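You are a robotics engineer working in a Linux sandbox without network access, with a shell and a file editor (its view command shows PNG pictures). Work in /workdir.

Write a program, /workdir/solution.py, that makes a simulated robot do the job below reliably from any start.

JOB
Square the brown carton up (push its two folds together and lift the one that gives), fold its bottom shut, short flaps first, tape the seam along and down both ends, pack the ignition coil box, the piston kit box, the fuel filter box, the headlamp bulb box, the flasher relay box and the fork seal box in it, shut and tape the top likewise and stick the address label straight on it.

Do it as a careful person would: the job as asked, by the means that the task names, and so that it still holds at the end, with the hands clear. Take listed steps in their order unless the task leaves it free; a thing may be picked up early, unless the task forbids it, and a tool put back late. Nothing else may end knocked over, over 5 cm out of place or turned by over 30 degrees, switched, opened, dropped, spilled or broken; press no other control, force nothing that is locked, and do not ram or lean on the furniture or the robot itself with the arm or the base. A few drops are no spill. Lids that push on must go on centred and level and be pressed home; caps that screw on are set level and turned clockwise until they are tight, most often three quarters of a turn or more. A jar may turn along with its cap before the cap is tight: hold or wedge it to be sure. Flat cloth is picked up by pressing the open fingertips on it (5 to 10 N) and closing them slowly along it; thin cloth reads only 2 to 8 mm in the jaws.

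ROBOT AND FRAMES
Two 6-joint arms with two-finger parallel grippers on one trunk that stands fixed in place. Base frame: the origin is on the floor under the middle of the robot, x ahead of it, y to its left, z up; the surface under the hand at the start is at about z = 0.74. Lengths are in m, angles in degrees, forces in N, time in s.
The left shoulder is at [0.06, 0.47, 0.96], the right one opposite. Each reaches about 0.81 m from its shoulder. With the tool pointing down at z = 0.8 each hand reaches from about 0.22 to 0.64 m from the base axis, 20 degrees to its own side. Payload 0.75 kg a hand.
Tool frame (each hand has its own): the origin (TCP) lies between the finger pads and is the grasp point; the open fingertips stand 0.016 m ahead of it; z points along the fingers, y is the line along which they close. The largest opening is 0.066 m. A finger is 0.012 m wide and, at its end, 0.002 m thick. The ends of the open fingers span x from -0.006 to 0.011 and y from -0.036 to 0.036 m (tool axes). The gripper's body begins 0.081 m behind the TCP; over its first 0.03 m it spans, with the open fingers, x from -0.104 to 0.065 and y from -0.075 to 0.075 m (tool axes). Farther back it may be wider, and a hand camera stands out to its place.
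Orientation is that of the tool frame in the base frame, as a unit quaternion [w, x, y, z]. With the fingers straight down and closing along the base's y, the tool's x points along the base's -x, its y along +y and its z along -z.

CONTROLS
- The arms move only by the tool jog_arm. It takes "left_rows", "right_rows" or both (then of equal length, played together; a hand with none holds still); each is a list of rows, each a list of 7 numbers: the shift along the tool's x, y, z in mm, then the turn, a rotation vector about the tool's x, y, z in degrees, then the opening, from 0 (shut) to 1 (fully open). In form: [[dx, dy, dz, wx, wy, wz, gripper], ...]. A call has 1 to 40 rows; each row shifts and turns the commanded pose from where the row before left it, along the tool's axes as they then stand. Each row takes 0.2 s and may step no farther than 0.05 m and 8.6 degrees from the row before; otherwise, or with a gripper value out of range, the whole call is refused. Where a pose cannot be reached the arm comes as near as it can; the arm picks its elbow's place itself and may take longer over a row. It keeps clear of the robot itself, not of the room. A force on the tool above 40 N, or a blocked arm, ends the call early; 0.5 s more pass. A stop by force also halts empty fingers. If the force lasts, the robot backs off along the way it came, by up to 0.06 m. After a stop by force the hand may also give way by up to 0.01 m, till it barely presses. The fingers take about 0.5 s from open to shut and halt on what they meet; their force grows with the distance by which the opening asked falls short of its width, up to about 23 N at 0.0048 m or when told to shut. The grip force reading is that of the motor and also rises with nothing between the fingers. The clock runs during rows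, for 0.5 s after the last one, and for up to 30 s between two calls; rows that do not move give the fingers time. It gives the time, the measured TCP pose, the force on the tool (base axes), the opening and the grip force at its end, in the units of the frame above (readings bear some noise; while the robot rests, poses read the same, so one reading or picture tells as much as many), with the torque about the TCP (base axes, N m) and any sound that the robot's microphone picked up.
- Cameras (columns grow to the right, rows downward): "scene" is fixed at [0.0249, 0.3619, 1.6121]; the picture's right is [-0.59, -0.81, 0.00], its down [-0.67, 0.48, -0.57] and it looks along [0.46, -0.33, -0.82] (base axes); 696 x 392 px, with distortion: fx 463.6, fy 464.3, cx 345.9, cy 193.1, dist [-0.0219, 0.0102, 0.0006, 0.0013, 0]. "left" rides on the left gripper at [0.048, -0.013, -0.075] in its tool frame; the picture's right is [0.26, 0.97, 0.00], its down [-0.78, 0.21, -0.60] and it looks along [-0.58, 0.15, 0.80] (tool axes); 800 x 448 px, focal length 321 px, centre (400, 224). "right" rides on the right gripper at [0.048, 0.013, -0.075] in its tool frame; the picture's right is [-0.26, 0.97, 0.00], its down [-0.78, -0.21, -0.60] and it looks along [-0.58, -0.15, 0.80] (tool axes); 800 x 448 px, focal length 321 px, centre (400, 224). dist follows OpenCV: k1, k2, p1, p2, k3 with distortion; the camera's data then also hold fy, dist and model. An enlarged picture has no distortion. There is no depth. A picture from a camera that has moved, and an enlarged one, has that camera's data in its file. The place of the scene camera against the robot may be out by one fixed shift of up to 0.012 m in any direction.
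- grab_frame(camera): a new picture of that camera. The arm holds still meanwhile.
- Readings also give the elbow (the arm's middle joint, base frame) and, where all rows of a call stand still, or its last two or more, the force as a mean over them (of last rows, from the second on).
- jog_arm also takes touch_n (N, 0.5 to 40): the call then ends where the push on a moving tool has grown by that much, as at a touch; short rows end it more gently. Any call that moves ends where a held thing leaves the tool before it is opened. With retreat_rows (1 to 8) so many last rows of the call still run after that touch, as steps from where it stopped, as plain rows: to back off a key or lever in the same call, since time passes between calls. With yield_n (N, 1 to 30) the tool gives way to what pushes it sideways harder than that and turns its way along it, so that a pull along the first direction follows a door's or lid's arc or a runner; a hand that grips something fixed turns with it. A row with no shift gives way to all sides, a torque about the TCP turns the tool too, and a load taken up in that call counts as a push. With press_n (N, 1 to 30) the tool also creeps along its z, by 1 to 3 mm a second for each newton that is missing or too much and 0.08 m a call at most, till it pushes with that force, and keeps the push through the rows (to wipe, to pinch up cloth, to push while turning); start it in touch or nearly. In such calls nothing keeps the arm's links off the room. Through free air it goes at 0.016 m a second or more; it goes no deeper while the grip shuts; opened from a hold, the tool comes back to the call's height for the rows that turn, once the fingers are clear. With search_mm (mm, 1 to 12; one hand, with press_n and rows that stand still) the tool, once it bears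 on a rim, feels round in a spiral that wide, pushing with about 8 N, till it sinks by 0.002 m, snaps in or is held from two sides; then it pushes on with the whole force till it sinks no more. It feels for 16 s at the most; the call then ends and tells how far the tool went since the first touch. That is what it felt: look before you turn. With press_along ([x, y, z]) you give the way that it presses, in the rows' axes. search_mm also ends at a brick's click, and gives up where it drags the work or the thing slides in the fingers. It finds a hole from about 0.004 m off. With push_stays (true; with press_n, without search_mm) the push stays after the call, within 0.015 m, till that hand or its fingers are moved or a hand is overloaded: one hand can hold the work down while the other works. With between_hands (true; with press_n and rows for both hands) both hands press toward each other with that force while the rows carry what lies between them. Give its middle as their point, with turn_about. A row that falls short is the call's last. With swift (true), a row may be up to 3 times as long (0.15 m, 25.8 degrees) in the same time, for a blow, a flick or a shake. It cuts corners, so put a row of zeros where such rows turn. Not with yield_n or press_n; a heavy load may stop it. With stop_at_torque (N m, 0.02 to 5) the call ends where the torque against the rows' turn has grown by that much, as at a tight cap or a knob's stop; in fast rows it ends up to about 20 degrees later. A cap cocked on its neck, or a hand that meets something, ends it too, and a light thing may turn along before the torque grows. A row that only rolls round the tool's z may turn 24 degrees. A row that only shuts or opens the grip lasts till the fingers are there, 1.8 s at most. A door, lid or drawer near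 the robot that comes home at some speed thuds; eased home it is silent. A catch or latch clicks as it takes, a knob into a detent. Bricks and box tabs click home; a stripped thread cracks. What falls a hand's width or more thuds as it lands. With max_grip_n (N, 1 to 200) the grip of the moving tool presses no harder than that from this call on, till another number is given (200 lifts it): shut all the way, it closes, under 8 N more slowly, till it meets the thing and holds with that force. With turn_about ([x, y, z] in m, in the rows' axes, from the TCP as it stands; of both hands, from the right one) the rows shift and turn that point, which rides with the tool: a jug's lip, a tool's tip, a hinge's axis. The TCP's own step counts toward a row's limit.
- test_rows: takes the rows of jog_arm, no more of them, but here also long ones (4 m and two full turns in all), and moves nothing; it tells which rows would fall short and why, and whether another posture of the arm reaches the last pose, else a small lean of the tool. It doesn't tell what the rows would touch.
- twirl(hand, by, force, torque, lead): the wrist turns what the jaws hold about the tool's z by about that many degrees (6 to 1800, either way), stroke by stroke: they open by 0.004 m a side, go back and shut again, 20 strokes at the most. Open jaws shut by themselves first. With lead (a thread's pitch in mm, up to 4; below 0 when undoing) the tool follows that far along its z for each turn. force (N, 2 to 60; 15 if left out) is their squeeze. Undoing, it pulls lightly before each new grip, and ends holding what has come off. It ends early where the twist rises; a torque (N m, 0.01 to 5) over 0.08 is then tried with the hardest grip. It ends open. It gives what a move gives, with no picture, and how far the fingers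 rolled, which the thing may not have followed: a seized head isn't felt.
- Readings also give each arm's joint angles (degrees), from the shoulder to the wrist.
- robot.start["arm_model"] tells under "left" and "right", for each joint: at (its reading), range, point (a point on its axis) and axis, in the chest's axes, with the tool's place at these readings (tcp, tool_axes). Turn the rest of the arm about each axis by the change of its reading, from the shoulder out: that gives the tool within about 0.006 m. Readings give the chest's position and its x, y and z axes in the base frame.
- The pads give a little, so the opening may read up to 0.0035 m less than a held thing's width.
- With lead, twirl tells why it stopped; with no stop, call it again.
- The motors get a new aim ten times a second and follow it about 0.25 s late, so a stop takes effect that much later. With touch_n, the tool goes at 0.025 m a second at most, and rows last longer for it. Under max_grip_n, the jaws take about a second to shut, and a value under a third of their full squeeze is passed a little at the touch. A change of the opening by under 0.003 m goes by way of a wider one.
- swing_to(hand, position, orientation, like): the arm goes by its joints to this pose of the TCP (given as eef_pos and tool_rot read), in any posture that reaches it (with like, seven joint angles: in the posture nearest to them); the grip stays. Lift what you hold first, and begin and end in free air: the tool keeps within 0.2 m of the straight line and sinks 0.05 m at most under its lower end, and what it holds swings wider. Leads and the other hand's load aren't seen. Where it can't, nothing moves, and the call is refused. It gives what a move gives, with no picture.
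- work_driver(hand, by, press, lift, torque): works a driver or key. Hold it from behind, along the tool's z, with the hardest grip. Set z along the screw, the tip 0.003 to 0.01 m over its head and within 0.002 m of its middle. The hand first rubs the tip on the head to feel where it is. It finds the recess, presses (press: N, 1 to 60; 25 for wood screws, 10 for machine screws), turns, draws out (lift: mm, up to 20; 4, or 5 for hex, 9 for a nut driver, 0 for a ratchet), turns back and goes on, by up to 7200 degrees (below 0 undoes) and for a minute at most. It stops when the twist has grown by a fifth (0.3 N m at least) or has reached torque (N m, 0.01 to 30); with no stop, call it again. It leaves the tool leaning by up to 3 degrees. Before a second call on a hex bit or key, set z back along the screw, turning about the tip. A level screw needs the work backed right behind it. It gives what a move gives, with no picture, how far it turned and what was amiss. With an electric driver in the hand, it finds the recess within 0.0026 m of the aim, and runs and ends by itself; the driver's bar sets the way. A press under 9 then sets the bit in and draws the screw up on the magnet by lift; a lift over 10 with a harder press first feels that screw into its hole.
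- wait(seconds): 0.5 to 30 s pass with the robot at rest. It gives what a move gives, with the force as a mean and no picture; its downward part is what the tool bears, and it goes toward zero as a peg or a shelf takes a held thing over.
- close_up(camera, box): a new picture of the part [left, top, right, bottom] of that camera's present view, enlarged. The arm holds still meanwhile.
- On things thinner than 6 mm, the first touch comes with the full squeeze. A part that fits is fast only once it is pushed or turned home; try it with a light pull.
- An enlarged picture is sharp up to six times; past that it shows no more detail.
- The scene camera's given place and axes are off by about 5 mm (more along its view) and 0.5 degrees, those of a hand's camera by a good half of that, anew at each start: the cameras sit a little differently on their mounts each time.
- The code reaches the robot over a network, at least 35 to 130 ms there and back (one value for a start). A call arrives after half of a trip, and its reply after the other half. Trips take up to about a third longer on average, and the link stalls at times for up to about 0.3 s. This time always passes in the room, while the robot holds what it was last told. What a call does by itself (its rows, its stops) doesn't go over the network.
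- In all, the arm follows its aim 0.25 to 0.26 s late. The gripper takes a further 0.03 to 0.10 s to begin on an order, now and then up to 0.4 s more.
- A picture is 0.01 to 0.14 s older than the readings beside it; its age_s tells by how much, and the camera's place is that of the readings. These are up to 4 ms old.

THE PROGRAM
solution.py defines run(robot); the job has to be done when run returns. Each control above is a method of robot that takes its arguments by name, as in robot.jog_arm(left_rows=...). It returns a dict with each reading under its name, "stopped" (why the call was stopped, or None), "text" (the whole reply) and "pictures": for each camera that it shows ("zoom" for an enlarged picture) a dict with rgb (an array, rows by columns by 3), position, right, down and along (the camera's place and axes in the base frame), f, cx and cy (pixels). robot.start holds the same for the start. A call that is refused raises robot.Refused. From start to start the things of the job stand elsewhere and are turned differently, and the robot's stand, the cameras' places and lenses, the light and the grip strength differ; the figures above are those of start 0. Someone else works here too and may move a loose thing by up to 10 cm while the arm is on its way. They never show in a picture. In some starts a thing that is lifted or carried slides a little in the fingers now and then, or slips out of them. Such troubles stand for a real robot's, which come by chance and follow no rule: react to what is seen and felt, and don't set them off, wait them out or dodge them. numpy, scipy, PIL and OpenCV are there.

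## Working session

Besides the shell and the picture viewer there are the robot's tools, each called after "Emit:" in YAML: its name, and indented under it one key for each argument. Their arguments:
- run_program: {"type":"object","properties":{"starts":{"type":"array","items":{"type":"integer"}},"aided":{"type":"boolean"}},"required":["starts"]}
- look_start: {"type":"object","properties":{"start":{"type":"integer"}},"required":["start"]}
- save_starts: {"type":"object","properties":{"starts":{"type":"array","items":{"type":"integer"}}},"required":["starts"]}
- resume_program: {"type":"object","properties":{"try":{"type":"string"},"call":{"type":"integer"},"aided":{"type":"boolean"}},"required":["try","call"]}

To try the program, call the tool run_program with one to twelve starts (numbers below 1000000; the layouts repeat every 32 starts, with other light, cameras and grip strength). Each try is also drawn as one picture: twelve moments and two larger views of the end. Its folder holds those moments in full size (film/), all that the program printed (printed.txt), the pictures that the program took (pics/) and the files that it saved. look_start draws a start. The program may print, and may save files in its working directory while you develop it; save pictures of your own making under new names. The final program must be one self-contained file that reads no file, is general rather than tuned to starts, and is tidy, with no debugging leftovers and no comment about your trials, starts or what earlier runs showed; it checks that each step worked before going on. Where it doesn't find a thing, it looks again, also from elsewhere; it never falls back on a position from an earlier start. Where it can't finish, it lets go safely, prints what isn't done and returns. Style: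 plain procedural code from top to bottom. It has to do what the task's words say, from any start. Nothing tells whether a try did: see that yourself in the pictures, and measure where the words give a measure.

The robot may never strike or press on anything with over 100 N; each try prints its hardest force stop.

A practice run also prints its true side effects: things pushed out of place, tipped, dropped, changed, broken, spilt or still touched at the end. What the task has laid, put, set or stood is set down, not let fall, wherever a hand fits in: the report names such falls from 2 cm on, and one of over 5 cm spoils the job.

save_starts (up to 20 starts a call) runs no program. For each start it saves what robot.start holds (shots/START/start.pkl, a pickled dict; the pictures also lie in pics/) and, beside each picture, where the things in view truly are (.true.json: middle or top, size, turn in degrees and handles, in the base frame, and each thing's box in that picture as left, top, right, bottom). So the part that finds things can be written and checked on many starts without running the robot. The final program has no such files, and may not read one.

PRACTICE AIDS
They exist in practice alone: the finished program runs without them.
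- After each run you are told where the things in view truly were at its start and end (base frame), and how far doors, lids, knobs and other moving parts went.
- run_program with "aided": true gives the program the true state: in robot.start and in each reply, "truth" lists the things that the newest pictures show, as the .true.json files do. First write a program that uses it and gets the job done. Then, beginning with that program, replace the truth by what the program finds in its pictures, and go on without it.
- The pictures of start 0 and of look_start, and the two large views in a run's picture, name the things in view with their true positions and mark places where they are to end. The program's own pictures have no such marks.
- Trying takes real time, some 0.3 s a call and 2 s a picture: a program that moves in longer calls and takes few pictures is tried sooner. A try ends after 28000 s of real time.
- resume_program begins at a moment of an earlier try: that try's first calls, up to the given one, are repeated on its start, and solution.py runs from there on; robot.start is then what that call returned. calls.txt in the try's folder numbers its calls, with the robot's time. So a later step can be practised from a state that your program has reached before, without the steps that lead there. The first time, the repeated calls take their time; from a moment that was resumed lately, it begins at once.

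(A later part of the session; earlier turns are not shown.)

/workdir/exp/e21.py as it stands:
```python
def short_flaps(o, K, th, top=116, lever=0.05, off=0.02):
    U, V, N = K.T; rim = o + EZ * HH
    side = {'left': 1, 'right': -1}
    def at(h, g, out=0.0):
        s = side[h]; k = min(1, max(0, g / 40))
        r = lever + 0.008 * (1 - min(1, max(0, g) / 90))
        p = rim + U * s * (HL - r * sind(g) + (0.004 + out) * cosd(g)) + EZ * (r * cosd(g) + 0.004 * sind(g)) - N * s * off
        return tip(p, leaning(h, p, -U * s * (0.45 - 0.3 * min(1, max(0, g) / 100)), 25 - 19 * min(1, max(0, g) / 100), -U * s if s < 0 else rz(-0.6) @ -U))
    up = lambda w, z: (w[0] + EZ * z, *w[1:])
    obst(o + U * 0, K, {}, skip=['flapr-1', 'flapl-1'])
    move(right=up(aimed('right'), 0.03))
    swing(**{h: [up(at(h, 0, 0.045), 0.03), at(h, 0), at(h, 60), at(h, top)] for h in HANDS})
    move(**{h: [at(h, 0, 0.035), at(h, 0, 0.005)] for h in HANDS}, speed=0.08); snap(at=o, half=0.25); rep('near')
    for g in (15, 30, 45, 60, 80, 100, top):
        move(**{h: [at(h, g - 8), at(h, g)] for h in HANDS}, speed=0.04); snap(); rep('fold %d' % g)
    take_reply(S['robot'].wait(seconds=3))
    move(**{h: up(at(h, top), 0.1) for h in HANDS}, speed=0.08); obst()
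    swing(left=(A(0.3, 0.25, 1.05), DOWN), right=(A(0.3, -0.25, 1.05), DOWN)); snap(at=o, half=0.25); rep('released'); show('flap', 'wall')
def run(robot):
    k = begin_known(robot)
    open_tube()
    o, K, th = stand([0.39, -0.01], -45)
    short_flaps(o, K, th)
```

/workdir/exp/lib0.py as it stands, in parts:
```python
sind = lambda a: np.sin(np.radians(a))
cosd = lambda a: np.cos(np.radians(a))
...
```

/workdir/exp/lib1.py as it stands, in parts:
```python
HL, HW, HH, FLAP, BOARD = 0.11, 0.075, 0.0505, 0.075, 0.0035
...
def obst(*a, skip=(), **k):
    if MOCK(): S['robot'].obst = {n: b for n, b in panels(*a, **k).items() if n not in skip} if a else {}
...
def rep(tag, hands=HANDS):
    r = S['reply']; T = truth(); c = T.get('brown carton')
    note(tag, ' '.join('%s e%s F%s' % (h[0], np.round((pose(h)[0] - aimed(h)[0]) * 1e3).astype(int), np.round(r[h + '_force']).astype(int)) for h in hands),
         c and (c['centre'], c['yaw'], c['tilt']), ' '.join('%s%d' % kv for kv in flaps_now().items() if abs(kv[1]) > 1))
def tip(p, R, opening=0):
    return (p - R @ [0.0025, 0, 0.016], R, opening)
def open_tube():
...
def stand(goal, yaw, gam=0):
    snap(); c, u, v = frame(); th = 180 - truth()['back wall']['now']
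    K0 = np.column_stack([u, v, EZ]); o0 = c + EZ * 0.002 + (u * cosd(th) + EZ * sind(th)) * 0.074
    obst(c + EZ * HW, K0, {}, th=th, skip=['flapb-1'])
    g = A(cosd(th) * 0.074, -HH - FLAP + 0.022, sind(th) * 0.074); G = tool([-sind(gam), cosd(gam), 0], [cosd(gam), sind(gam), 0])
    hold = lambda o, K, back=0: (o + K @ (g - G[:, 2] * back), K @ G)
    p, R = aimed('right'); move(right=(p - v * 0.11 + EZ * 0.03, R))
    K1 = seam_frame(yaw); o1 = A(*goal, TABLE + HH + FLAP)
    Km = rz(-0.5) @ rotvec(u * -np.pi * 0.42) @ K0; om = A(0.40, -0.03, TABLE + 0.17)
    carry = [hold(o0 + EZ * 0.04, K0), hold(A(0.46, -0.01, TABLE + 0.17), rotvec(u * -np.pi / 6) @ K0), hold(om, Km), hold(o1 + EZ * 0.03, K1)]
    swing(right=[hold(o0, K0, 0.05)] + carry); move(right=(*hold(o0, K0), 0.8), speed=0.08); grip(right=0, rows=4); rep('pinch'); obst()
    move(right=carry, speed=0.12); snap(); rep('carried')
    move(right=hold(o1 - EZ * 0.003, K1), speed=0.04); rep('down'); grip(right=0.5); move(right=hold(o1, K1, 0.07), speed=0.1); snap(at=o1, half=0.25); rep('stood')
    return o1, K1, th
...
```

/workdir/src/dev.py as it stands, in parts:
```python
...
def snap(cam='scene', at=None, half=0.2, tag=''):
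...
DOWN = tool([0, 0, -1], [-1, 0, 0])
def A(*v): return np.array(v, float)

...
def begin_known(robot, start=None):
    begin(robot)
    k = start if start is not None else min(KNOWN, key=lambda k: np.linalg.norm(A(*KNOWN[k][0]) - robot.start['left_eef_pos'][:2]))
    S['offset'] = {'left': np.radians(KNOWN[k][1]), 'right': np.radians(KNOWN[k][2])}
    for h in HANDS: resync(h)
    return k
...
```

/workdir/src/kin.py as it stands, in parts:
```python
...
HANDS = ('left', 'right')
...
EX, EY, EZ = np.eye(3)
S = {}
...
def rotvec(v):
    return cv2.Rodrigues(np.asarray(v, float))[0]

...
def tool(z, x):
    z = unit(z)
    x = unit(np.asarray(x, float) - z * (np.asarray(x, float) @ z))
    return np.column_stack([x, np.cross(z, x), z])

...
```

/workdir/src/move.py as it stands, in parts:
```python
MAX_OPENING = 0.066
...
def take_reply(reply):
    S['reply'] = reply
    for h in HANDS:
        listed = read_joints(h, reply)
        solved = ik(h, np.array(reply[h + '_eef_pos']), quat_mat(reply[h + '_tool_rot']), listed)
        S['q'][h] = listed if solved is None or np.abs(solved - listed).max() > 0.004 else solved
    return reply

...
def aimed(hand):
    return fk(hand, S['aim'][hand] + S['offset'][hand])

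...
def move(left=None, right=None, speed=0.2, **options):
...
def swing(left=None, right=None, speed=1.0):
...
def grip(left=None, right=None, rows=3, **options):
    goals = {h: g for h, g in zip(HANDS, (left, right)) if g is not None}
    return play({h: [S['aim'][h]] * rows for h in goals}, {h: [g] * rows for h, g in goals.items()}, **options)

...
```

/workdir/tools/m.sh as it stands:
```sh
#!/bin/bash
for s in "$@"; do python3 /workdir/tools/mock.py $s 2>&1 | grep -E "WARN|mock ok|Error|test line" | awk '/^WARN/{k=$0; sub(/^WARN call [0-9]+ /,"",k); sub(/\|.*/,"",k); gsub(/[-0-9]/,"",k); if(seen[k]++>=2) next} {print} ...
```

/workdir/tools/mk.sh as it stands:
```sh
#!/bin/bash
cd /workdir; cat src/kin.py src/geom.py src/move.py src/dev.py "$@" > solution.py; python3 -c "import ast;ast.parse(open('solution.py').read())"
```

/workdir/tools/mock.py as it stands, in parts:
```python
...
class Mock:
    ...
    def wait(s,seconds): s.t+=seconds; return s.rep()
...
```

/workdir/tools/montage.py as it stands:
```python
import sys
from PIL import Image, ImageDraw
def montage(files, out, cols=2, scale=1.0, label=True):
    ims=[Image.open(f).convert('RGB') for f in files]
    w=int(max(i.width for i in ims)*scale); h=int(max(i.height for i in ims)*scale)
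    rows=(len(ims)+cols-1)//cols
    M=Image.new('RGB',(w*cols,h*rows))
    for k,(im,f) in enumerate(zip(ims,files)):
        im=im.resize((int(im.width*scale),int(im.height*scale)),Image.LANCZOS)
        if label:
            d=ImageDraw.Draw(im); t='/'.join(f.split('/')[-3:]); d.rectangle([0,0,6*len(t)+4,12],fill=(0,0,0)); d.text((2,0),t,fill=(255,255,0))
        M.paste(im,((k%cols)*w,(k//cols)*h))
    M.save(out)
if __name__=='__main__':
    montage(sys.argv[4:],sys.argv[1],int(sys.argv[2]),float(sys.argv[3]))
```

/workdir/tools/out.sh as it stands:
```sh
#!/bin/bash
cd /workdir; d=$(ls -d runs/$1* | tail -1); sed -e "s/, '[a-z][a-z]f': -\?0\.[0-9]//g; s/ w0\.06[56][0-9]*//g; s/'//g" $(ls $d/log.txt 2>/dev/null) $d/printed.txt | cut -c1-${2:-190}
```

Emit:
run_program:
  starts: [3]
  aided: true

```text
start 3: the program ran to its end; ended at 96 s after 59 calls; force stops 0; side effects: none; picture: runs/037_start3/film.png
truly, at the start (base frame, m): brown carton middle [0.426, 0.034, 0.742], turned -91.0 degrees; ignition coil box middle [0.537, 0.35, 0.764], turned -94.0 degrees; brown carton inside top [0.382, 0.035, 0.818], turned -91.0 degrees; piston kit box middle [0.353, 0.382, 0.765], turned -92.0 degrees; fuel filter box middle [0.444, 0.37, 0.762], turned -99.0 degrees; headlamp bulb box middle [0.433, 0.26, 0.763], turned -93.0 degrees; flasher relay box middle [0.526, 0.241, 0.763], turned -100.0 degrees; fork seal box middle [0.342, 0.276, 0.756], turned -98.0 degrees; address label middle [0.415, -0.481, 0.815], turned -84.0 degrees; brown carton back bottom flap middle [0.334, -0.113, 0.751], turned to 0.0 degrees (shut 90.0, open 0.0); brown carton right bottom flap middle [0.337, -0.149, 0.744], turned to -0.0 degrees (shut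 90.0, open 0.0); brown carton front bottom flap middle [0.338, 0.036, 0.742], turned to 0.0 degrees (shut 90.0, open 0.0); brown carton left bottom flap middle [0.342, 0.071, 0.748], turned to 0.0 degrees (shut 90.0, open 0.0); brown carton back wall middle [0.423, -0.116, 0.751], turned to 178.0 degrees (shut 90.0, open 0.0); order tray middle [0.438, 0.315, 0.746], turned -96.0 degrees; new pad pin middle [0.537, 0.508, 0.766], turned 35.0 degrees
truly, at the end (base frame, m): brown carton middle [0.435, 0.031, 0.866], turned 169.0 degrees; ignition coil box middle [0.537, 0.35, 0.764], turned -94.0 degrees; brown carton inside top [0.421, -0.045, 0.911], turned 169.0 degrees; piston kit box middle [0.353, 0.382, 0.765], turned -92.0 degrees; fuel filter box middle [0.444, 0.37, 0.762], turned -99.0 degrees; headlamp bulb box middle [0.433, 0.26, 0.763], turned -93.0 degrees; flasher relay box middle [0.526, 0.241, 0.763], turned -100.0 degrees; fork seal box middle [0.342, 0.276, 0.756], turned -98.0 degrees; address label middle [0.415, -0.481, 0.815], turned -84.0 degrees; brown carton back bottom flap middle [0.317, -0.066, 0.955], turned to 0.4 degrees (shut 90.0, open 0.0); brown carton back wall middle [0.317, -0.066, 0.866], turned to 131.2 degrees (shut 90.0, open 0.0); brown carton right bottom flap middle [0.267, 0.003, 0.951], turned to 1.2 degrees (shut 90.0, open 0.0); brown carton front bottom flap middle [0.435, 0.03, 0.955], turned to 1.3 degrees (shut 90.0, open 0.0); brown carton left bottom flap middle [0.485, -0.039, 0.951], turned to 0.8 degrees (shut 90.0, open 0.0); brown carton right wall middle [0.267, 0.004, 0.866], turned to 48.8 degrees (shut 90.0, open 0.0); red tape gun middle [0.424, -0.328, 0.769], turned 0.0 degrees
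truly, parts that move: brown carton back bottom flap turns from 90 (shut) to 0 (open) degrees: 0 at the start, -1.3 to 2.9 on the way, 0.4 at the end; brown carton right bottom flap turns from 90 (shut) to 0 (open) degrees: -0 at the start, -0 to 3.7 on the way, 1.2 at the end; brown carton front bottom flap turns from 90 (shut) to 0 (open) degrees: 0 at the start, -1.4 to 1.3 on the way, 1.3 at the end; brown carton left bottom flap turns from 90 (shut) to 0 (open) degrees: 0 at the start, -0.1 to 3.7 on the way, 0.8 at the end; brown carton back wall turns from 90 (shut) to 0 (open) degrees: 178 at the start, 57.3 to 178 on the way, 131.2 at the end; brown carton left wall turns from 90 (shut) to 0 (open) degrees: 2 at the start, 2 to 122.7 on the way, 48.4 at the end; brown carton left top flap turns from 90 (shut) to 0 (open) degrees: 0 at the start, 0 to 0 on the way, 0 at the end; brown carton back top flap turns from 90 (shut) to 0 (open) degrees: 0 at the start, 0 to 0 on the way, -0 at the end
```

```bash
cd /workdir; tools/out.sh 037_start3 200 | tail -n +5 | head -22; python3 tools/montage.py view/a.png 3 0.62 $(ls runs/037_start3/s*.jpg | sed -n '5,7p;9p;11p;13,15p;16p')
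```

```text
52 open l e[ 2  0 -1] F[ 2 -3 -1] r e[-1  0 -2] F[ 3  3 -1] ([0.494, 0.054, 0.742], -89.0, 0) rb1 rw73 bb-1 bw106 lw73
61 pinch l e[ 2  1 -2] F[ 1 -2 -2] r e[3 2 5] F[-1 -4  6] ([0.499, 0.076, 0.742], -98.0, 0) bb2 bw105 rw74 lb1 lw74
68 carried l e[ 1  2 -2] F[ 0 -1 -1] r e[-2  1 -2] F[4 7 0] ([0.47, 0.012, 0.883], 135.0, 88) bw106 rw73 lb1
70 down l e[ 1  2 -2] F[ 1 -1 -1] r e[-14  11  11] F[-2  6 10] ([0.466, 0.02, 0.876], 136.0, 92) bw108 rw72 lb1
72 stood l e[ 1  2 -2] F[ 1 -2 -1] r e[-1  2 -1] F[-2 -6 -2] ([0.459, 0.037, 0.866], 137.0, 90) bw108 lb1 rw71
79 near l e[-2  0  0] F[-2  2  0] r e[-2  2 -1] F[5 4 0] ([0.459, 0.037, 0.866], 137.0, 90) lb1 rw71 lw71 bw108
80 fold 15 l e[-1 -1  1] F[-3  4 -1] r e[ 2 -3  1] F[-4 -3 -1] ([0.463, 0.024, 0.866], 144.0, 90) rb3 lb3 rw60 lw60 bw119
81 fold 30 l e[0 1 0] F[-2  4 -1] r e[ 1 -2  3] F[-3 -5 -1] ([0.465, 0.021, 0.866], 153.0, 90) rb3 lb3 rw48 lw48 bw131
82 fold 45 l e[1 1 0] F[-2  3 -2] r e[ 2 -3  3] F[-4 -4  0] ([0.466, 0.016, 0.866], 158.0, 90) rb3 lb2 rw41 lw41 bw139
84 fold 60 l e[1 1 0] F[-3  4 -1] r e[ 3 -3  3] F[-4 -4  0] ([0.462, 0.011, 0.866], 161.0, 90) rb2 lb3 rw35 lw35 bw144
85 fold 80 l e[ 0 -2  2] F[-3  5  1] r e[ 5 -5  3] F[-4 -5  1] ([0.464, 0.007, 0.866], 163.0, 90) rb1 lb3 fb-1 rw30 lw30 bw149
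86 fold 100 l e[ 0 -1  1] F[-4  5  0] r e[ 4 -4  2] F[-4 -6  1] ([0.463, 0.008, 0.866], 166.0, 90) rb1 lb1 rw25 lw25 bw154
87 fold 116 l e[ 1  0 -1] F[ 1 -1  2] r e[ 1 -2  2] F[2 0 4] ([0.46, 0.013, 0.866], 168.0, 90) lb1 rb1 rw27 lw27 bw152
96 released l e[ 0 -2  0] F[ 2 -3  0] r e[ 0 -1 -1] F[3 3 1] ([0.435, 0.031, 0.866], 169.0, 90) bw131 rb1 fb1 rw48
96    back bottom flap {centre: [0.317, -0.066, 0.955], handles: [[0.282, -0.059, 0.985]], moves: turns, axis: [-0.98, 0.18, 0.0], pivot: [0.317, -0.066, 0.917], now: 0.4, shut_open: [90.0, 0.0]}
96    right bottom flap {centre: [0.267, 0.003, 0.951], handles: [[0.287, 0.018, 0.981]], moves: turns, axis: [0.78, 0.62, 0.0], pivot: [0.267, 0.004, 0.913], now: 1.2, shut_open: [90.0, 0.0]}
96    front bottom flap {centre: [0.435, 0.03, 0.955], handles: [[0.47, 0.023, 0.985]], moves: turns, axis: [0.98, -0.18, 0.0], pivot: [0.435, 0.031, 0.917], now: 1.3, shut_open: [90.0, 0.0]}
96    left bottom flap {centre: [0.485, -0.039, 0.951], handles: [[0.466, -0.053, 0.981]], moves: turns, axis: [-0.78, -0.62, 0.0], pivot: [0.485, -0.039, 0.913], now: 0.8, shut_open: [90.0, 0.0]}
96    back wall {centre: [0.317, -0.066, 0.866], moves: turns, axis: [0.0, 0.0, 1.0], pivot: [0.209, -0.044, 0.866], now: 131.2, shut_open: [90.0, 0.0]}
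96    right wall {centre: [0.267, 0.004, 0.866], moves: turns, axis: [0.0, 0.0, 1.0], pivot: [0.327, 0.049, 0.866], now: 48.8, shut_open: [90.0, 0.0]}
```

View /workdir/view/a.png

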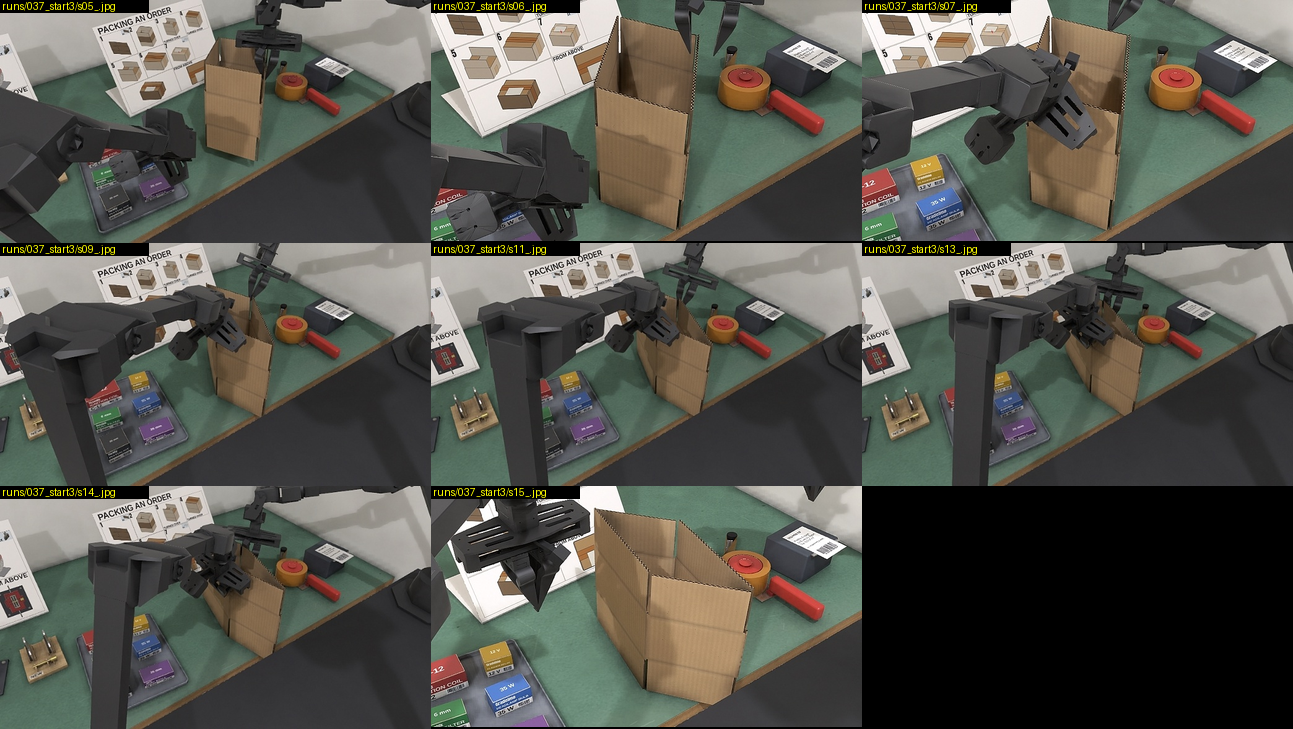

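```bash
cd /workdir; sed -n 26,36p runs/037_start3/calls.txt | cut -c1-100; sed -i 's/move(right=(p - v \* 0.11 + EZ \* 0.03, R))/move(right=(p - v * 0.15 + EZ * 0.05, R))/; s/swing(right=\[hold(o0, K0, 0.05)\] + carry); move(right=(\*hold(o0, K0), 0.8)/swing(right=[hold(o0, K0, 0.075)] + carry); rep("before"); move(right=(*hold(o0, K0), 0.8)/; s/speed=0.08); grip(right=0, rows=4)/speed=0.08); rep("around"); grip(right=0, rows=4)/' exp/lib1.py; sed -i 's/off=0.02)/off=-0.013)/' exp/e21.py; python3 - <<'E'
s=open('exp/e21.py').read()
s=s.replace("    k = begin_known(robot)\n    open_tube()\n","    if robot.start['t'] > 1: begin_known(robot, 3)\n    else: begin_known(robot); open_tube()\n")
open('exp/e21.py','w').write(s)
E
tools/mk.sh exp/lib0.py exp/lib1.py exp/e21.py; tools/m.sh 1 | grep -v table
```

```text
26 52.1 s grab_frame
27 52.2 s grab_frame
28 53.4 s jog_arm
29 58.3 s jog_arm
30 59.7 s jog_arm
31 61.4 s jog_arm
32 68.2 s jog_arm
33 68.2 s grab_frame
34 69.8 s jog_arm
35 71.1 s jog_arm
36 72.5 s jog_arm
WARN call 6 {'left q5': -7} | open_tube swing(left=H(u0, -0.135, 0.06)[:2], right=F(0.268, 0.1))
WARN call 23 {'right body': -11} | stand swing(right=[hold(o0, K0, 0.075)] + carry); rep("before"); move(right=
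WARN call 24 {'right body': -2} | stand swing(right=[hold(o0, K0, 0.075)] + carry); rep("before"); move(right=
WARN call 31 {'left q5': -8} | short_flaps swing(**{h: [up(at(h, 0, 0.045), 0.03), at(h, 0), at(h, 60), at(h, top
WARN call 40 {'right reach': -1} | short_flaps move(**{h: up(at(h, top), 0.1) for h in HANDS}, speed=0.08); obst()
mock ok, t=94
```

```bash
cd /workdir; sed -i 's/swing(right=\[hold(o0, K0, 0.075)\] + carry); rep("before");/swing(right=[hold(o0 + EZ * 0.035, K0, 0.085)] + carry); rep("before"); move(right=hold(o0, K0, 0.05));/' exp/lib1.py; sed -i 's/up(at(h, top), 0.1)/up(at(h, top), 0.085)/' exp/e21.py; tools/mk.sh exp/lib0.py exp/lib1.py exp/e21.py; tools/m.sh 1 | grep -v table
```

```text
WARN call 6 {'left q5': -7} | open_tube swing(left=H(u0, -0.135, 0.06)[:2], right=F(0.268, 0.1))
WARN call 32 {'left q5': -8} | short_flaps swing(**{h: [up(at(h, 0, 0.045), 0.03), at(h, 0), at(h, 60), at(h, top
mock ok, t=94
```

Emit:
resume_program:
  try: "037_start3"
  call: 26
  aided: true

```text
start 3: the program ran to its end; ended at 99 s after 36 calls; force stops 0; side effects: none; picture: runs/038_start3/film.png
truly, at the start (base frame, m): brown carton middle [0.426, 0.034, 0.742], turned -91.0 degrees; ignition coil box middle [0.537, 0.35, 0.764], turned -94.0 degrees; brown carton inside top [0.382, 0.035, 0.818], turned -91.0 degrees; piston kit box middle [0.353, 0.382, 0.765], turned -92.0 degrees; fuel filter box middle [0.444, 0.37, 0.762], turned -99.0 degrees; headlamp bulb box middle [0.433, 0.26, 0.763], turned -93.0 degrees; flasher relay box middle [0.526, 0.241, 0.763], turned -100.0 degrees; fork seal box middle [0.342, 0.276, 0.756], turned -98.0 degrees; address label middle [0.415, -0.481, 0.815], turned -84.0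 degrees; brown carton back bottom flap middle [0.334, -0.113, 0.751], turned to 0.0 degrees (shut 90.0, open 0.0); brown carton right bottom flap middle [0.337, -0.149, 0.744], turned to -0.0 degrees (shut 90.0, open 0.0); brown carton front bottom flap middle [0.338, 0.036, 0.742], turned to 0.0 degrees (shut 90.0, open 0.0); brown carton left bottom flap middle [0.342, 0.071, 0.748], turned to 0.0 degrees (shut 90.0, open 0.0); brown carton back wall middle [0.423, -0.116, 0.751], turned to 178.0 degrees (shut 90.0, open 0.0); order tray middle [0.438, 0.315, 0.746], turned -96.0 degrees; new pad pin middle [0.537, 0.508, 0.766], turned 35.0 degrees
truly, at the end (base frame, m): brown carton middle [0.373, 0.024, 0.866], turned -158.0 degrees; ignition coil box middle [0.537, 0.35, 0.764], turned -94.0 degrees; piston kit box middle [0.353, 0.382, 0.765], turned -92.0 degrees; fuel filter box middle [0.444, 0.37, 0.762], turned -99.0 degrees; headlamp bulb box middle [0.433, 0.26, 0.763], turned -93.0 degrees; flasher relay box middle [0.526, 0.241, 0.763], turned -100.0 degrees; fork seal box middle [0.342, 0.276, 0.756], turned -98.0 degrees; address label middle [0.415, -0.481, 0.815], turned -84.0 degrees; brown carton back bottom flap middle [0.339, -0.124, 0.955], turned to 1.1 degrees (shut 90.0, open 0.0); brown carton right bottom flap middle [0.253, -0.091, 0.951], turned to 1.1 degrees (shut 90.0, open 0.0); brown carton back wall middle [0.339, -0.125, 0.866], turned to 125.5 degrees (shut 90.0, open 0.0); brown carton right wall middle [0.252, -0.091, 0.866], turned to 54.5 degrees (shut 90.0, open 0.0); brown carton front bottom flap middle [0.373, 0.023, 0.955], turned to 1.4 degrees (shut 90.0, open 0.0); brown carton back top flap middle [0.339,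 -0.125, 0.778], turned to 0.1 degrees (shut 90.0, open 0.0); brown carton left bottom flap middle [0.459, -0.01, 0.951], turned to 0.9 degrees (shut 90.0, open 0.0); brown carton right top flap middle [0.252, -0.091, 0.782], turned to -0.0 degrees (shut 90.0, open 0.0)
truly, parts that move: brown carton back bottom flap turns from 90 (shut) to 0 (open) degrees: 0 at the start, -1.6 to 3 on the way, 1.1 at the end; brown carton right bottom flap turns from 90 (shut) to 0 (open) degrees: -0 at the start, -0 to 4.9 on the way, 1.1 at the end; brown carton front bottom flap turns from 90 (shut) to 0 (open) degrees: 0 at the start, -0.6 to 1.5 on the way, 1.4 at the end; brown carton left bottom flap turns from 90 (shut) to 0 (open) degrees: 0 at the start, -0.1 to 3.6 on the way, 0.9 at the end; brown carton back wall turns from 90 (shut) to 0 (open) degrees: 178 at the start, 57.3 to 178 on the way, 125.5 at the end; brown carton left wall turns from 90 (shut) to 0 (open) degrees: 2 at the start, 2 to 122.7 on the way, 45.5 at the end; brown carton left top flap turns from 90 (shut) to 0 (open) degrees: 0 at the start, 0 to 0 on the way, 0 at the end; brown carton back top flap turns from 90 (shut) to 0 (open) degrees: 0 at the start, 0 to 0.1 on the way, 0.1 at the end
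```

```bash
cd /workdir; tools/out.sh 038_start3 200 | head -15; python3 tools/montage.py view/a.png 3 0.62 $(ls runs/038_start3/s*.jpg | sed -n '7p;10p;12p')
```

```text
60 before l e[0 0 0] F[0 0 0] r e[-2  3  2] F[ 0 -4  2] ([0.494, 0.054, 0.742], -89.0, 0) bb-1 rb1 bw106 lw73 rw73
62 around l e[0 0 0] F[ 0 -1  0] r e[2 0 1] F[-2 -4  2] ([0.494, 0.054, 0.742], -89.0, 0) bb-1 bw106 rb1 rw73 lw73
64 pinch l e[0 0 0] F[-1  0  0] r e[2 2 4] F[-2 -4  6] ([0.494, 0.055, 0.742], -89.0, 0) bb3 bw105 rw74 lw74
70 carried l e[0 0 0] F[ 1 -1  0] r e[ 0 -1 -2] F[4 8 0] ([0.454, 0.025, 0.885], 135.0, 87) bb-1 bw106 rw73 lw73
72 down l e[0 0 1] F[-1 -1  0] r e[-1  3  6] F[ 2  3 10] ([0.457, 0.03, 0.866], 134.0, 90) bw106 rw73 lw73
75 stood l e[0 0 1] F[ 0 -1  0] r e[-2  2  0] F[-3 -6 -2] ([0.457, 0.03, 0.866], 134.0, 90) bw106 rw73
81 near l e[-2  1 -1] F[-2  2  0] r e[0 0 0] F[7 3 0] ([0.455, 0.032, 0.866], 137.0, 90) lb1 rb1 rw73 lw73 bw106
83 fold 15 l e[-2 -1  0] F[-3  4  0] r e[ 4 -4  0] F[-4 -4 -1] ([0.438, 0.036, 0.866], 162.0, 90) lb3 rb3 lw61 rw60 bw119
84 fold 30 l e[-2  0  2] F[-3  4 -1] r e[ 3 -3  0] F[-4 -4 -1] ([0.438, 0.036, 0.866], 175.0, 90) lb3 rb3 lw48 rw48 bw131
85 fold 45 l e[-2  0  2] F[-4  4  0] r e[ 4 -3  0] F[-4 -4 -1] ([0.434, 0.038, 0.866], -176.0, 90) lb2 rb1 lw40 rw40 bw139
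86 fold 60 l e[-3 -2  3] F[-3  5  0] r e[ 4 -4  0] F[-5 -5 -2] ([0.44, 0.037, 0.866], -173.0, 90) lb2 rb1 lw33 rw33 bw146
87 fold 80 l e[-2 -3  2] F[-4  4  1] r e[ 5 -5  2] F[-5 -5  0] ([0.445, 0.035, 0.866], -170.0, 90) lb1 rb1 lw29 rw29 bw150
89 fold 100 l e[0 0 0] F[-3  5  0] r e[ 3 -4  2] F[-5 -5 -1] ([0.432, 0.039, 0.866], -162.0, 90) lb1 lw27 rb1 rw27 bw152
90 fold 116 l e[-1  0  0] F[0 0 1] r e[ 2 -3  0] F[0 0 1] ([0.422, 0.043, 0.867], -159.0, 90) lb1 lw30 rb1 rw30 bw149
99 released l e[-1 -2 -1] F[ 3 -3  0] r e[-2 -2 -1] F[2 3 1] ([0.373, 0.024, 0.866], -158.0, 90) bb1 rb1 bw125 rw54 fb1
```

View /workdir/view/a.png

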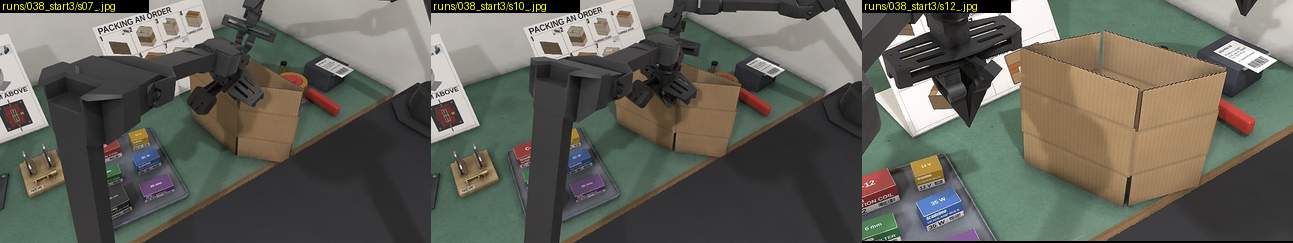

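```bash
cd /workdir; cat > exp/e22.py <<'E'
def up(w, z): return (w[0] + EZ * z, *w[1:])
def short_flaps(o, K, top=116, r=0.045):
    U, V, N = K.T; rim = o + EZ * (HH - 0.003)
    side = {'left': 1, 'right': -1}
    def pad(h, g, tilt, width, lean=10, out=0.0):
        s = side[h]; R = rotvec(np.cross(EZ, -U * s) * np.radians(tilt)) @ tool(-EZ * cosd(lean) - N * sind(lean), N)
        p = rim + U * s * (HL - 0.0015 - r * sind(g) + (0.0035 + out) * cosd(g)) + EZ * (r * cosd(g) + 0.0035 * sind(g)) - N * 0.012
        return p - R @ [0.0025, np.sign(R[:, 1] @ U) * s * width / 2, 0.016], R, width / MAX_OPENING
    def pinch(h, g=0, opening=0): return (*pad(h, g, g, BOARD)[:2], opening)
    obst(o, K, {}, skip=['flapr-1', 'flapl-1'])
    move(right=up(aimed('right'), 0.0))
    swing(**{h: [up(pinch(h), 0.045), pad(h, top, 0, 0.04)] for h in HANDS})
    move(**{h: [up(pinch(h, 0, 1), 0.045), pinch(h, 0, 1)] for h in HANDS}, speed=0.08); rep('around')
    grip(left=0, right=0, rows=5); snap(at=o, half=0.25); rep('pinched')
    def fold(h):
        move(**{h: [pinch(h, 15), pad(h, 22, 12, 0.018), pad(h, 28, 6, 0.03), pad(h, 35, 0, 0.04)]}, speed=0.04); snap(); rep('fold 35')
        for g in (55, 75, 95, top):
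            move(**{h: [pad(h, g - 10, 0, 0.04), pad(h, g, 0, 0.04)]}, speed=0.04); rep('fold %d' % g)
        take_reply(S['robot'].wait(seconds=2)); snap(at=o, half=0.25)
        move(**{h: up(pad(h, top, 0, 0.04), 0.105)}, speed=0.08); snap(); rep('released')
    fold('left')
    RB = tool(-U * sind(40) - EZ * cosd(40), -U); B = lambda out, z: tip(rim + U * (HL + out) + EZ * z, RB, 1)
    move(left=[B(0.03, 0.09), B(0.03, -0.015), B(0.007, -0.015)], speed=0.1); rep('braced')
    fold('right'); obst()
    move(left=[B(0.04, -0.01), B(0.04, 0.1)])
    swing(left=(A(0.3, 0.25, 1.05), DOWN), right=(A(0.3, -0.25, 1.05), DOWN)); snap(at=o, half=0.25); rep('end')
def run(robot):
    if robot.start['t'] > 1: begin_known(robot, 3)
    else: begin_known(robot); open_tube()
    o, K, th = stand([0.39, -0.01], -45)
    short_flaps(o, K)
E
tools/mk.sh exp/lib0.py exp/lib1.py exp/e22.py; tools/m.sh 1 | grep -v table
```

```text
WARN call 6 {'left q5': -7} | open_tube swing(left=H(u0, -0.135, 0.06)[:2], right=F(0.268, 0.1))
WARN call 32 {'left q5': -8} | short_flaps swing(**{h: [up(pinch(h), 0.045), pad(h, top, 0, 0.04)] for h in HANDS
    raise ValueError('%s hand cannot reach %s %s %s' % (hand, np.round(p, 3), np.round(R.T, 2).tolist(), q if q is None else np.degrees(q).round()))
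ValueError: left hand cannot reach [0.297 0.086 1.014] [[0.37, -0.76, 0.53], [-0.86, -0.49, -0.1], [0.34, -0.42, -0.84]] [ -61.   -1.   16.    8.   43. -183.]
```

```bash
cd /workdir; sed -i 's/EZ \* cosd(40), -U); B/EZ * cosd(40), U); B/' exp/e22.py; tools/mk.sh exp/lib0.py exp/lib1.py exp/e22.py; tools/m.sh 1 | grep -v table
```

```text
WARN call 6 {'left q5': -7} | open_tube swing(left=H(u0, -0.135, 0.06)[:2], right=F(0.268, 0.1))
WARN call 32 {'left q5': -8} | short_flaps swing(**{h: [up(pinch(h), 0.045), pad(h, top, 0, 0.04)] for h in HANDS
mock ok, t=113
```

Emit:
resume_program:
  try: "037_start3"
  call: 26
  aided: true

```text
start 3: the program ran to its end; ended at 119 s after 43 calls; force stops 0; side effects: none; picture: runs/039_start3/film.png
truly, at the start (base frame, m): brown carton middle [0.426, 0.034, 0.742], turned -91.0 degrees; ignition coil box middle [0.537, 0.35, 0.764], turned -94.0 degrees; brown carton inside top [0.382, 0.035, 0.818], turned -91.0 degrees; piston kit box middle [0.353, 0.382, 0.765], turned -92.0 degrees; fuel filter box middle [0.444, 0.37, 0.762], turned -99.0 degrees; headlamp bulb box middle [0.433, 0.26, 0.763], turned -93.0 degrees; flasher relay box middle [0.526, 0.241, 0.763], turned -100.0 degrees; fork seal box middle [0.342, 0.276, 0.756], turned -98.0 degrees; address label middle [0.415, -0.481, 0.815], turned -84.0 degrees; brown carton back bottom flap middle [0.334, -0.113, 0.751], turned to 0.0 degrees (shut 90.0, open 0.0); brown carton right bottom flap middle [0.337, -0.149, 0.744], turned to -0.0 degrees (shut 90.0, open 0.0); brown carton front bottom flap middle [0.338, 0.036, 0.742], turned to 0.0 degrees (shut 90.0, open 0.0); brown carton left bottom flap middle [0.342, 0.071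, 0.748], turned to 0.0 degrees (shut 90.0, open 0.0); brown carton back wall middle [0.423, -0.116, 0.751], turned to 178.0 degrees (shut 90.0, open 0.0); order tray middle [0.438, 0.315, 0.746], turned -96.0 degrees; new pad pin middle [0.537, 0.508, 0.766], turned 35.0 degrees
truly, at the end (base frame, m): brown carton middle [0.432, -0.029, 0.866], turned 144.0 degrees; ignition coil box middle [0.537, 0.35, 0.764], turned -94.0 degrees; brown carton inside top [0.387, -0.092, 0.911], turned 144.0 degrees; piston kit box middle [0.353, 0.382, 0.765], turned -92.0 degrees; fuel filter box middle [0.444, 0.37, 0.762], turned -99.0 degrees; headlamp bulb box middle [0.433, 0.26, 0.763], turned -93.0 degrees; flasher relay box middle [0.526, 0.241, 0.763], turned -100.0 degrees; fork seal box middle [0.342, 0.276, 0.756], turned -98.0 degrees; address label middle [0.415, -0.481, 0.815], turned -84.0 degrees; brown carton back bottom flap middle [0.31, -0.124, 0.955], turned to -0.5 degrees (shut 90.0, open 0.0); brown carton left bottom flap middle [0.464, -0.145, 0.951], turned to -5.0 degrees (shut 90.0, open 0.0); brown carton back wall middle [0.311, -0.124, 0.866], turned to 106.9 degrees (shut 90.0, open 0.0); brown carton right bottom flap middle [0.281, -0.011, 0.951], turned to 0.9 degrees (shut 90.0, open 0.0); brown carton front bottom flap middle [0.422, -0.043, 0.951], turned to 25.7 degrees (shut 90.0, open 0.0); brown carton left wall middle [0.462, -0.142, 0.866], turned to 73.1 degrees (shut 90.0, open 0.0); brown carton back top flap middle [0.311, -0.123, 0.778], turned to 1.0 degrees (shut 90.0, open 0.0)
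truly, parts that move: brown carton back bottom flap turns from 90 (shut) to 0 (open) degrees: 0 at the start, -2.5 to 1.4 on the way, -0.5 at the end; brown carton right bottom flap turns from 90 (shut) to 0 (open) degrees: -0 at the start, -0.7 to 11.8 on the way, 0.9 at the end; brown carton front bottom flap turns from 90 (shut) to 0 (open) degrees: 0 at the start, 0 to 57.8 on the way, 25.7 at the end; brown carton left bottom flap turns from 90 (shut) to 0 (open) degrees: 0 at the start, -10.9 to 0 on the way, -5 at the end; brown carton back wall turns from 90 (shut) to 0 (open) degrees: 178 at the start, 97.1 to 178 on the way, 106.9 at the end; brown carton right wall turns from 90 (shut) to 0 (open) degrees: 73.8 at the start, 62.1 to 82.9 on the way, 67 at the end; brown carton right top flap turns from 90 (shut) to 0 (open) degrees: -0 at the start, -0.6 to -0 on the way, -0.6 at the end; brown carton left wall turns from 90 (shut) to 0 (open) degrees: 73.8 at the start, 62.1 to 82.9 on the way, 73.1 at the end
```

```bash
cd /workdir; tools/out.sh 039_start3 200 | tail -n +7; python3 tools/montage.py view/a.png 3 0.62 $(ls runs/039_start3/s*.jpg | sed -n '4p;6p;7p;9,11p')
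```

```text
83 around l e[-2 -7 17] F[-1 -1 18] r e[ 0 -1 -1] F[7 7 2] ([0.444, 0.033, 0.862], 153.0, 86) lb-6 rb1 lw77 fb38 rw77 bw102
85 pinched l e[4 0 6] F[ 0  0 11] r e[-1  0  0] F[3 4 0] ([0.444, 0.046, 0.868], 148.0, 77) rb11 lb-6 lw82 rw82 fb57 bb-2 bw97
88 fold 35 l e[-5  0  2] F[ 0 -4  2] r e[ 11 -14   0] F[7 3 0] ([0.465, 0.025, 0.871], 147.0, 77) rb8 lb-6 lw76 rw76 bb-2 fb30 bw103
89 fold 55 l e[-7 -2  4] F[-8  9  3] r e[ 17 -20   0] F[9 1 0] ([0.472, 0.015, 0.871], 148.0, 77) rb10 lb-6 lw74 rw74 bb-1 fb30 bw105
90 fold 75 l e[-9 -4  5] F[-10  10   5] r e[ 21 -25   1] F[11 -1 -1] ([0.478, 0.008, 0.873], 150.0, 78) rb10 lb-7 lw71 rw71 bb-1 fb30 bw108 lt-1
91 fold 95 l e[-9 -5  2] F[-4  3  4] r e[ 21 -25   1] F[10  1  0] ([0.479, 0.004, 0.875], 153.0, 80) lb-8 rb5 rw68 lw68 bb-1 fb30 bw111
92 fold 116 l e[-7 -5  9] F[-3  0 10] r e[ 19 -23   1] F[ 8  1 -1] ([0.477, 0.007, 0.875], 153.0, 80) lb-8 rb5 rw68 lw68 fb30 bb-1 bw111
97 released l e[-8 -1 -4] F[-8 10 -4] r e[ 17 -20   6] F[ 6 -1  1] ([0.465, 0.023, 0.897], 152.0, 84) lb-6 rb10 lw71 bb-1 fb29 rw71 bw108
102 braced l e[ 0  2 -1] F[-1  3  1] r e[ 0 -1  6] F[1 1 0] ([0.455, 0.045, 0.884], 148.0, 82) lb-7 rw77 lw77 fb28 bb-1
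106 fold 35 l e[ 0  1 -1] F[-4  4 -1] r e[ 12 -13  -6] F[7 2 0] ([0.448, 0.052, 0.873], 152.0, 89) lb-6 rw72 lw72 fb29 bb-1
107 fold 55 l e[-1  0 -1] F[-3  3  0] r e[ 18 -17   0] F[9 2 3] ([0.439, 0.05, 0.871], 157.0, 89) lb-8 rw67 lw67 fb29 bb-1
108 fold 75 l e[-2  0 -1] F[-5  5  0] r e[ 24 -21   0] F[ 3 -5  3] ([0.436, 0.05, 0.869], 159.0, 90) lb-10 rw64 lw64 fb28 bb-1
109 fold 95 l e[-2  0 -2] F[-3  4 -1] r e[ 25 -20   5] F[ 7 -4  7] ([0.434, 0.051, 0.868], 161.0, 90) lb-10 rw62 lw62 fb28 bb-1
110 fold 116 l e[-2  0 -2] F[-3  5  0] r e[ 24 -17  18] F[ 8 -2 20] ([0.432, 0.051, 0.866], 162.0, 90) lb-10 rw62 lw62 fb28 bb-1
114 released l e[ 0  0 -2] F[-2  2  1] r e[ 4 -3  0] F[-4 -8 -3] ([0.419, 0.042, 0.894], 171.0, 81) lb-8 lw66 fb26 rw66 bw113
119 end l e[0 1 0] F[-2  2 -2] r e[-2  2 -2] F[4 3 1] ([0.432, -0.029, 0.866], 144.0, 90) lb-5 bw106 fb25 lw73
```

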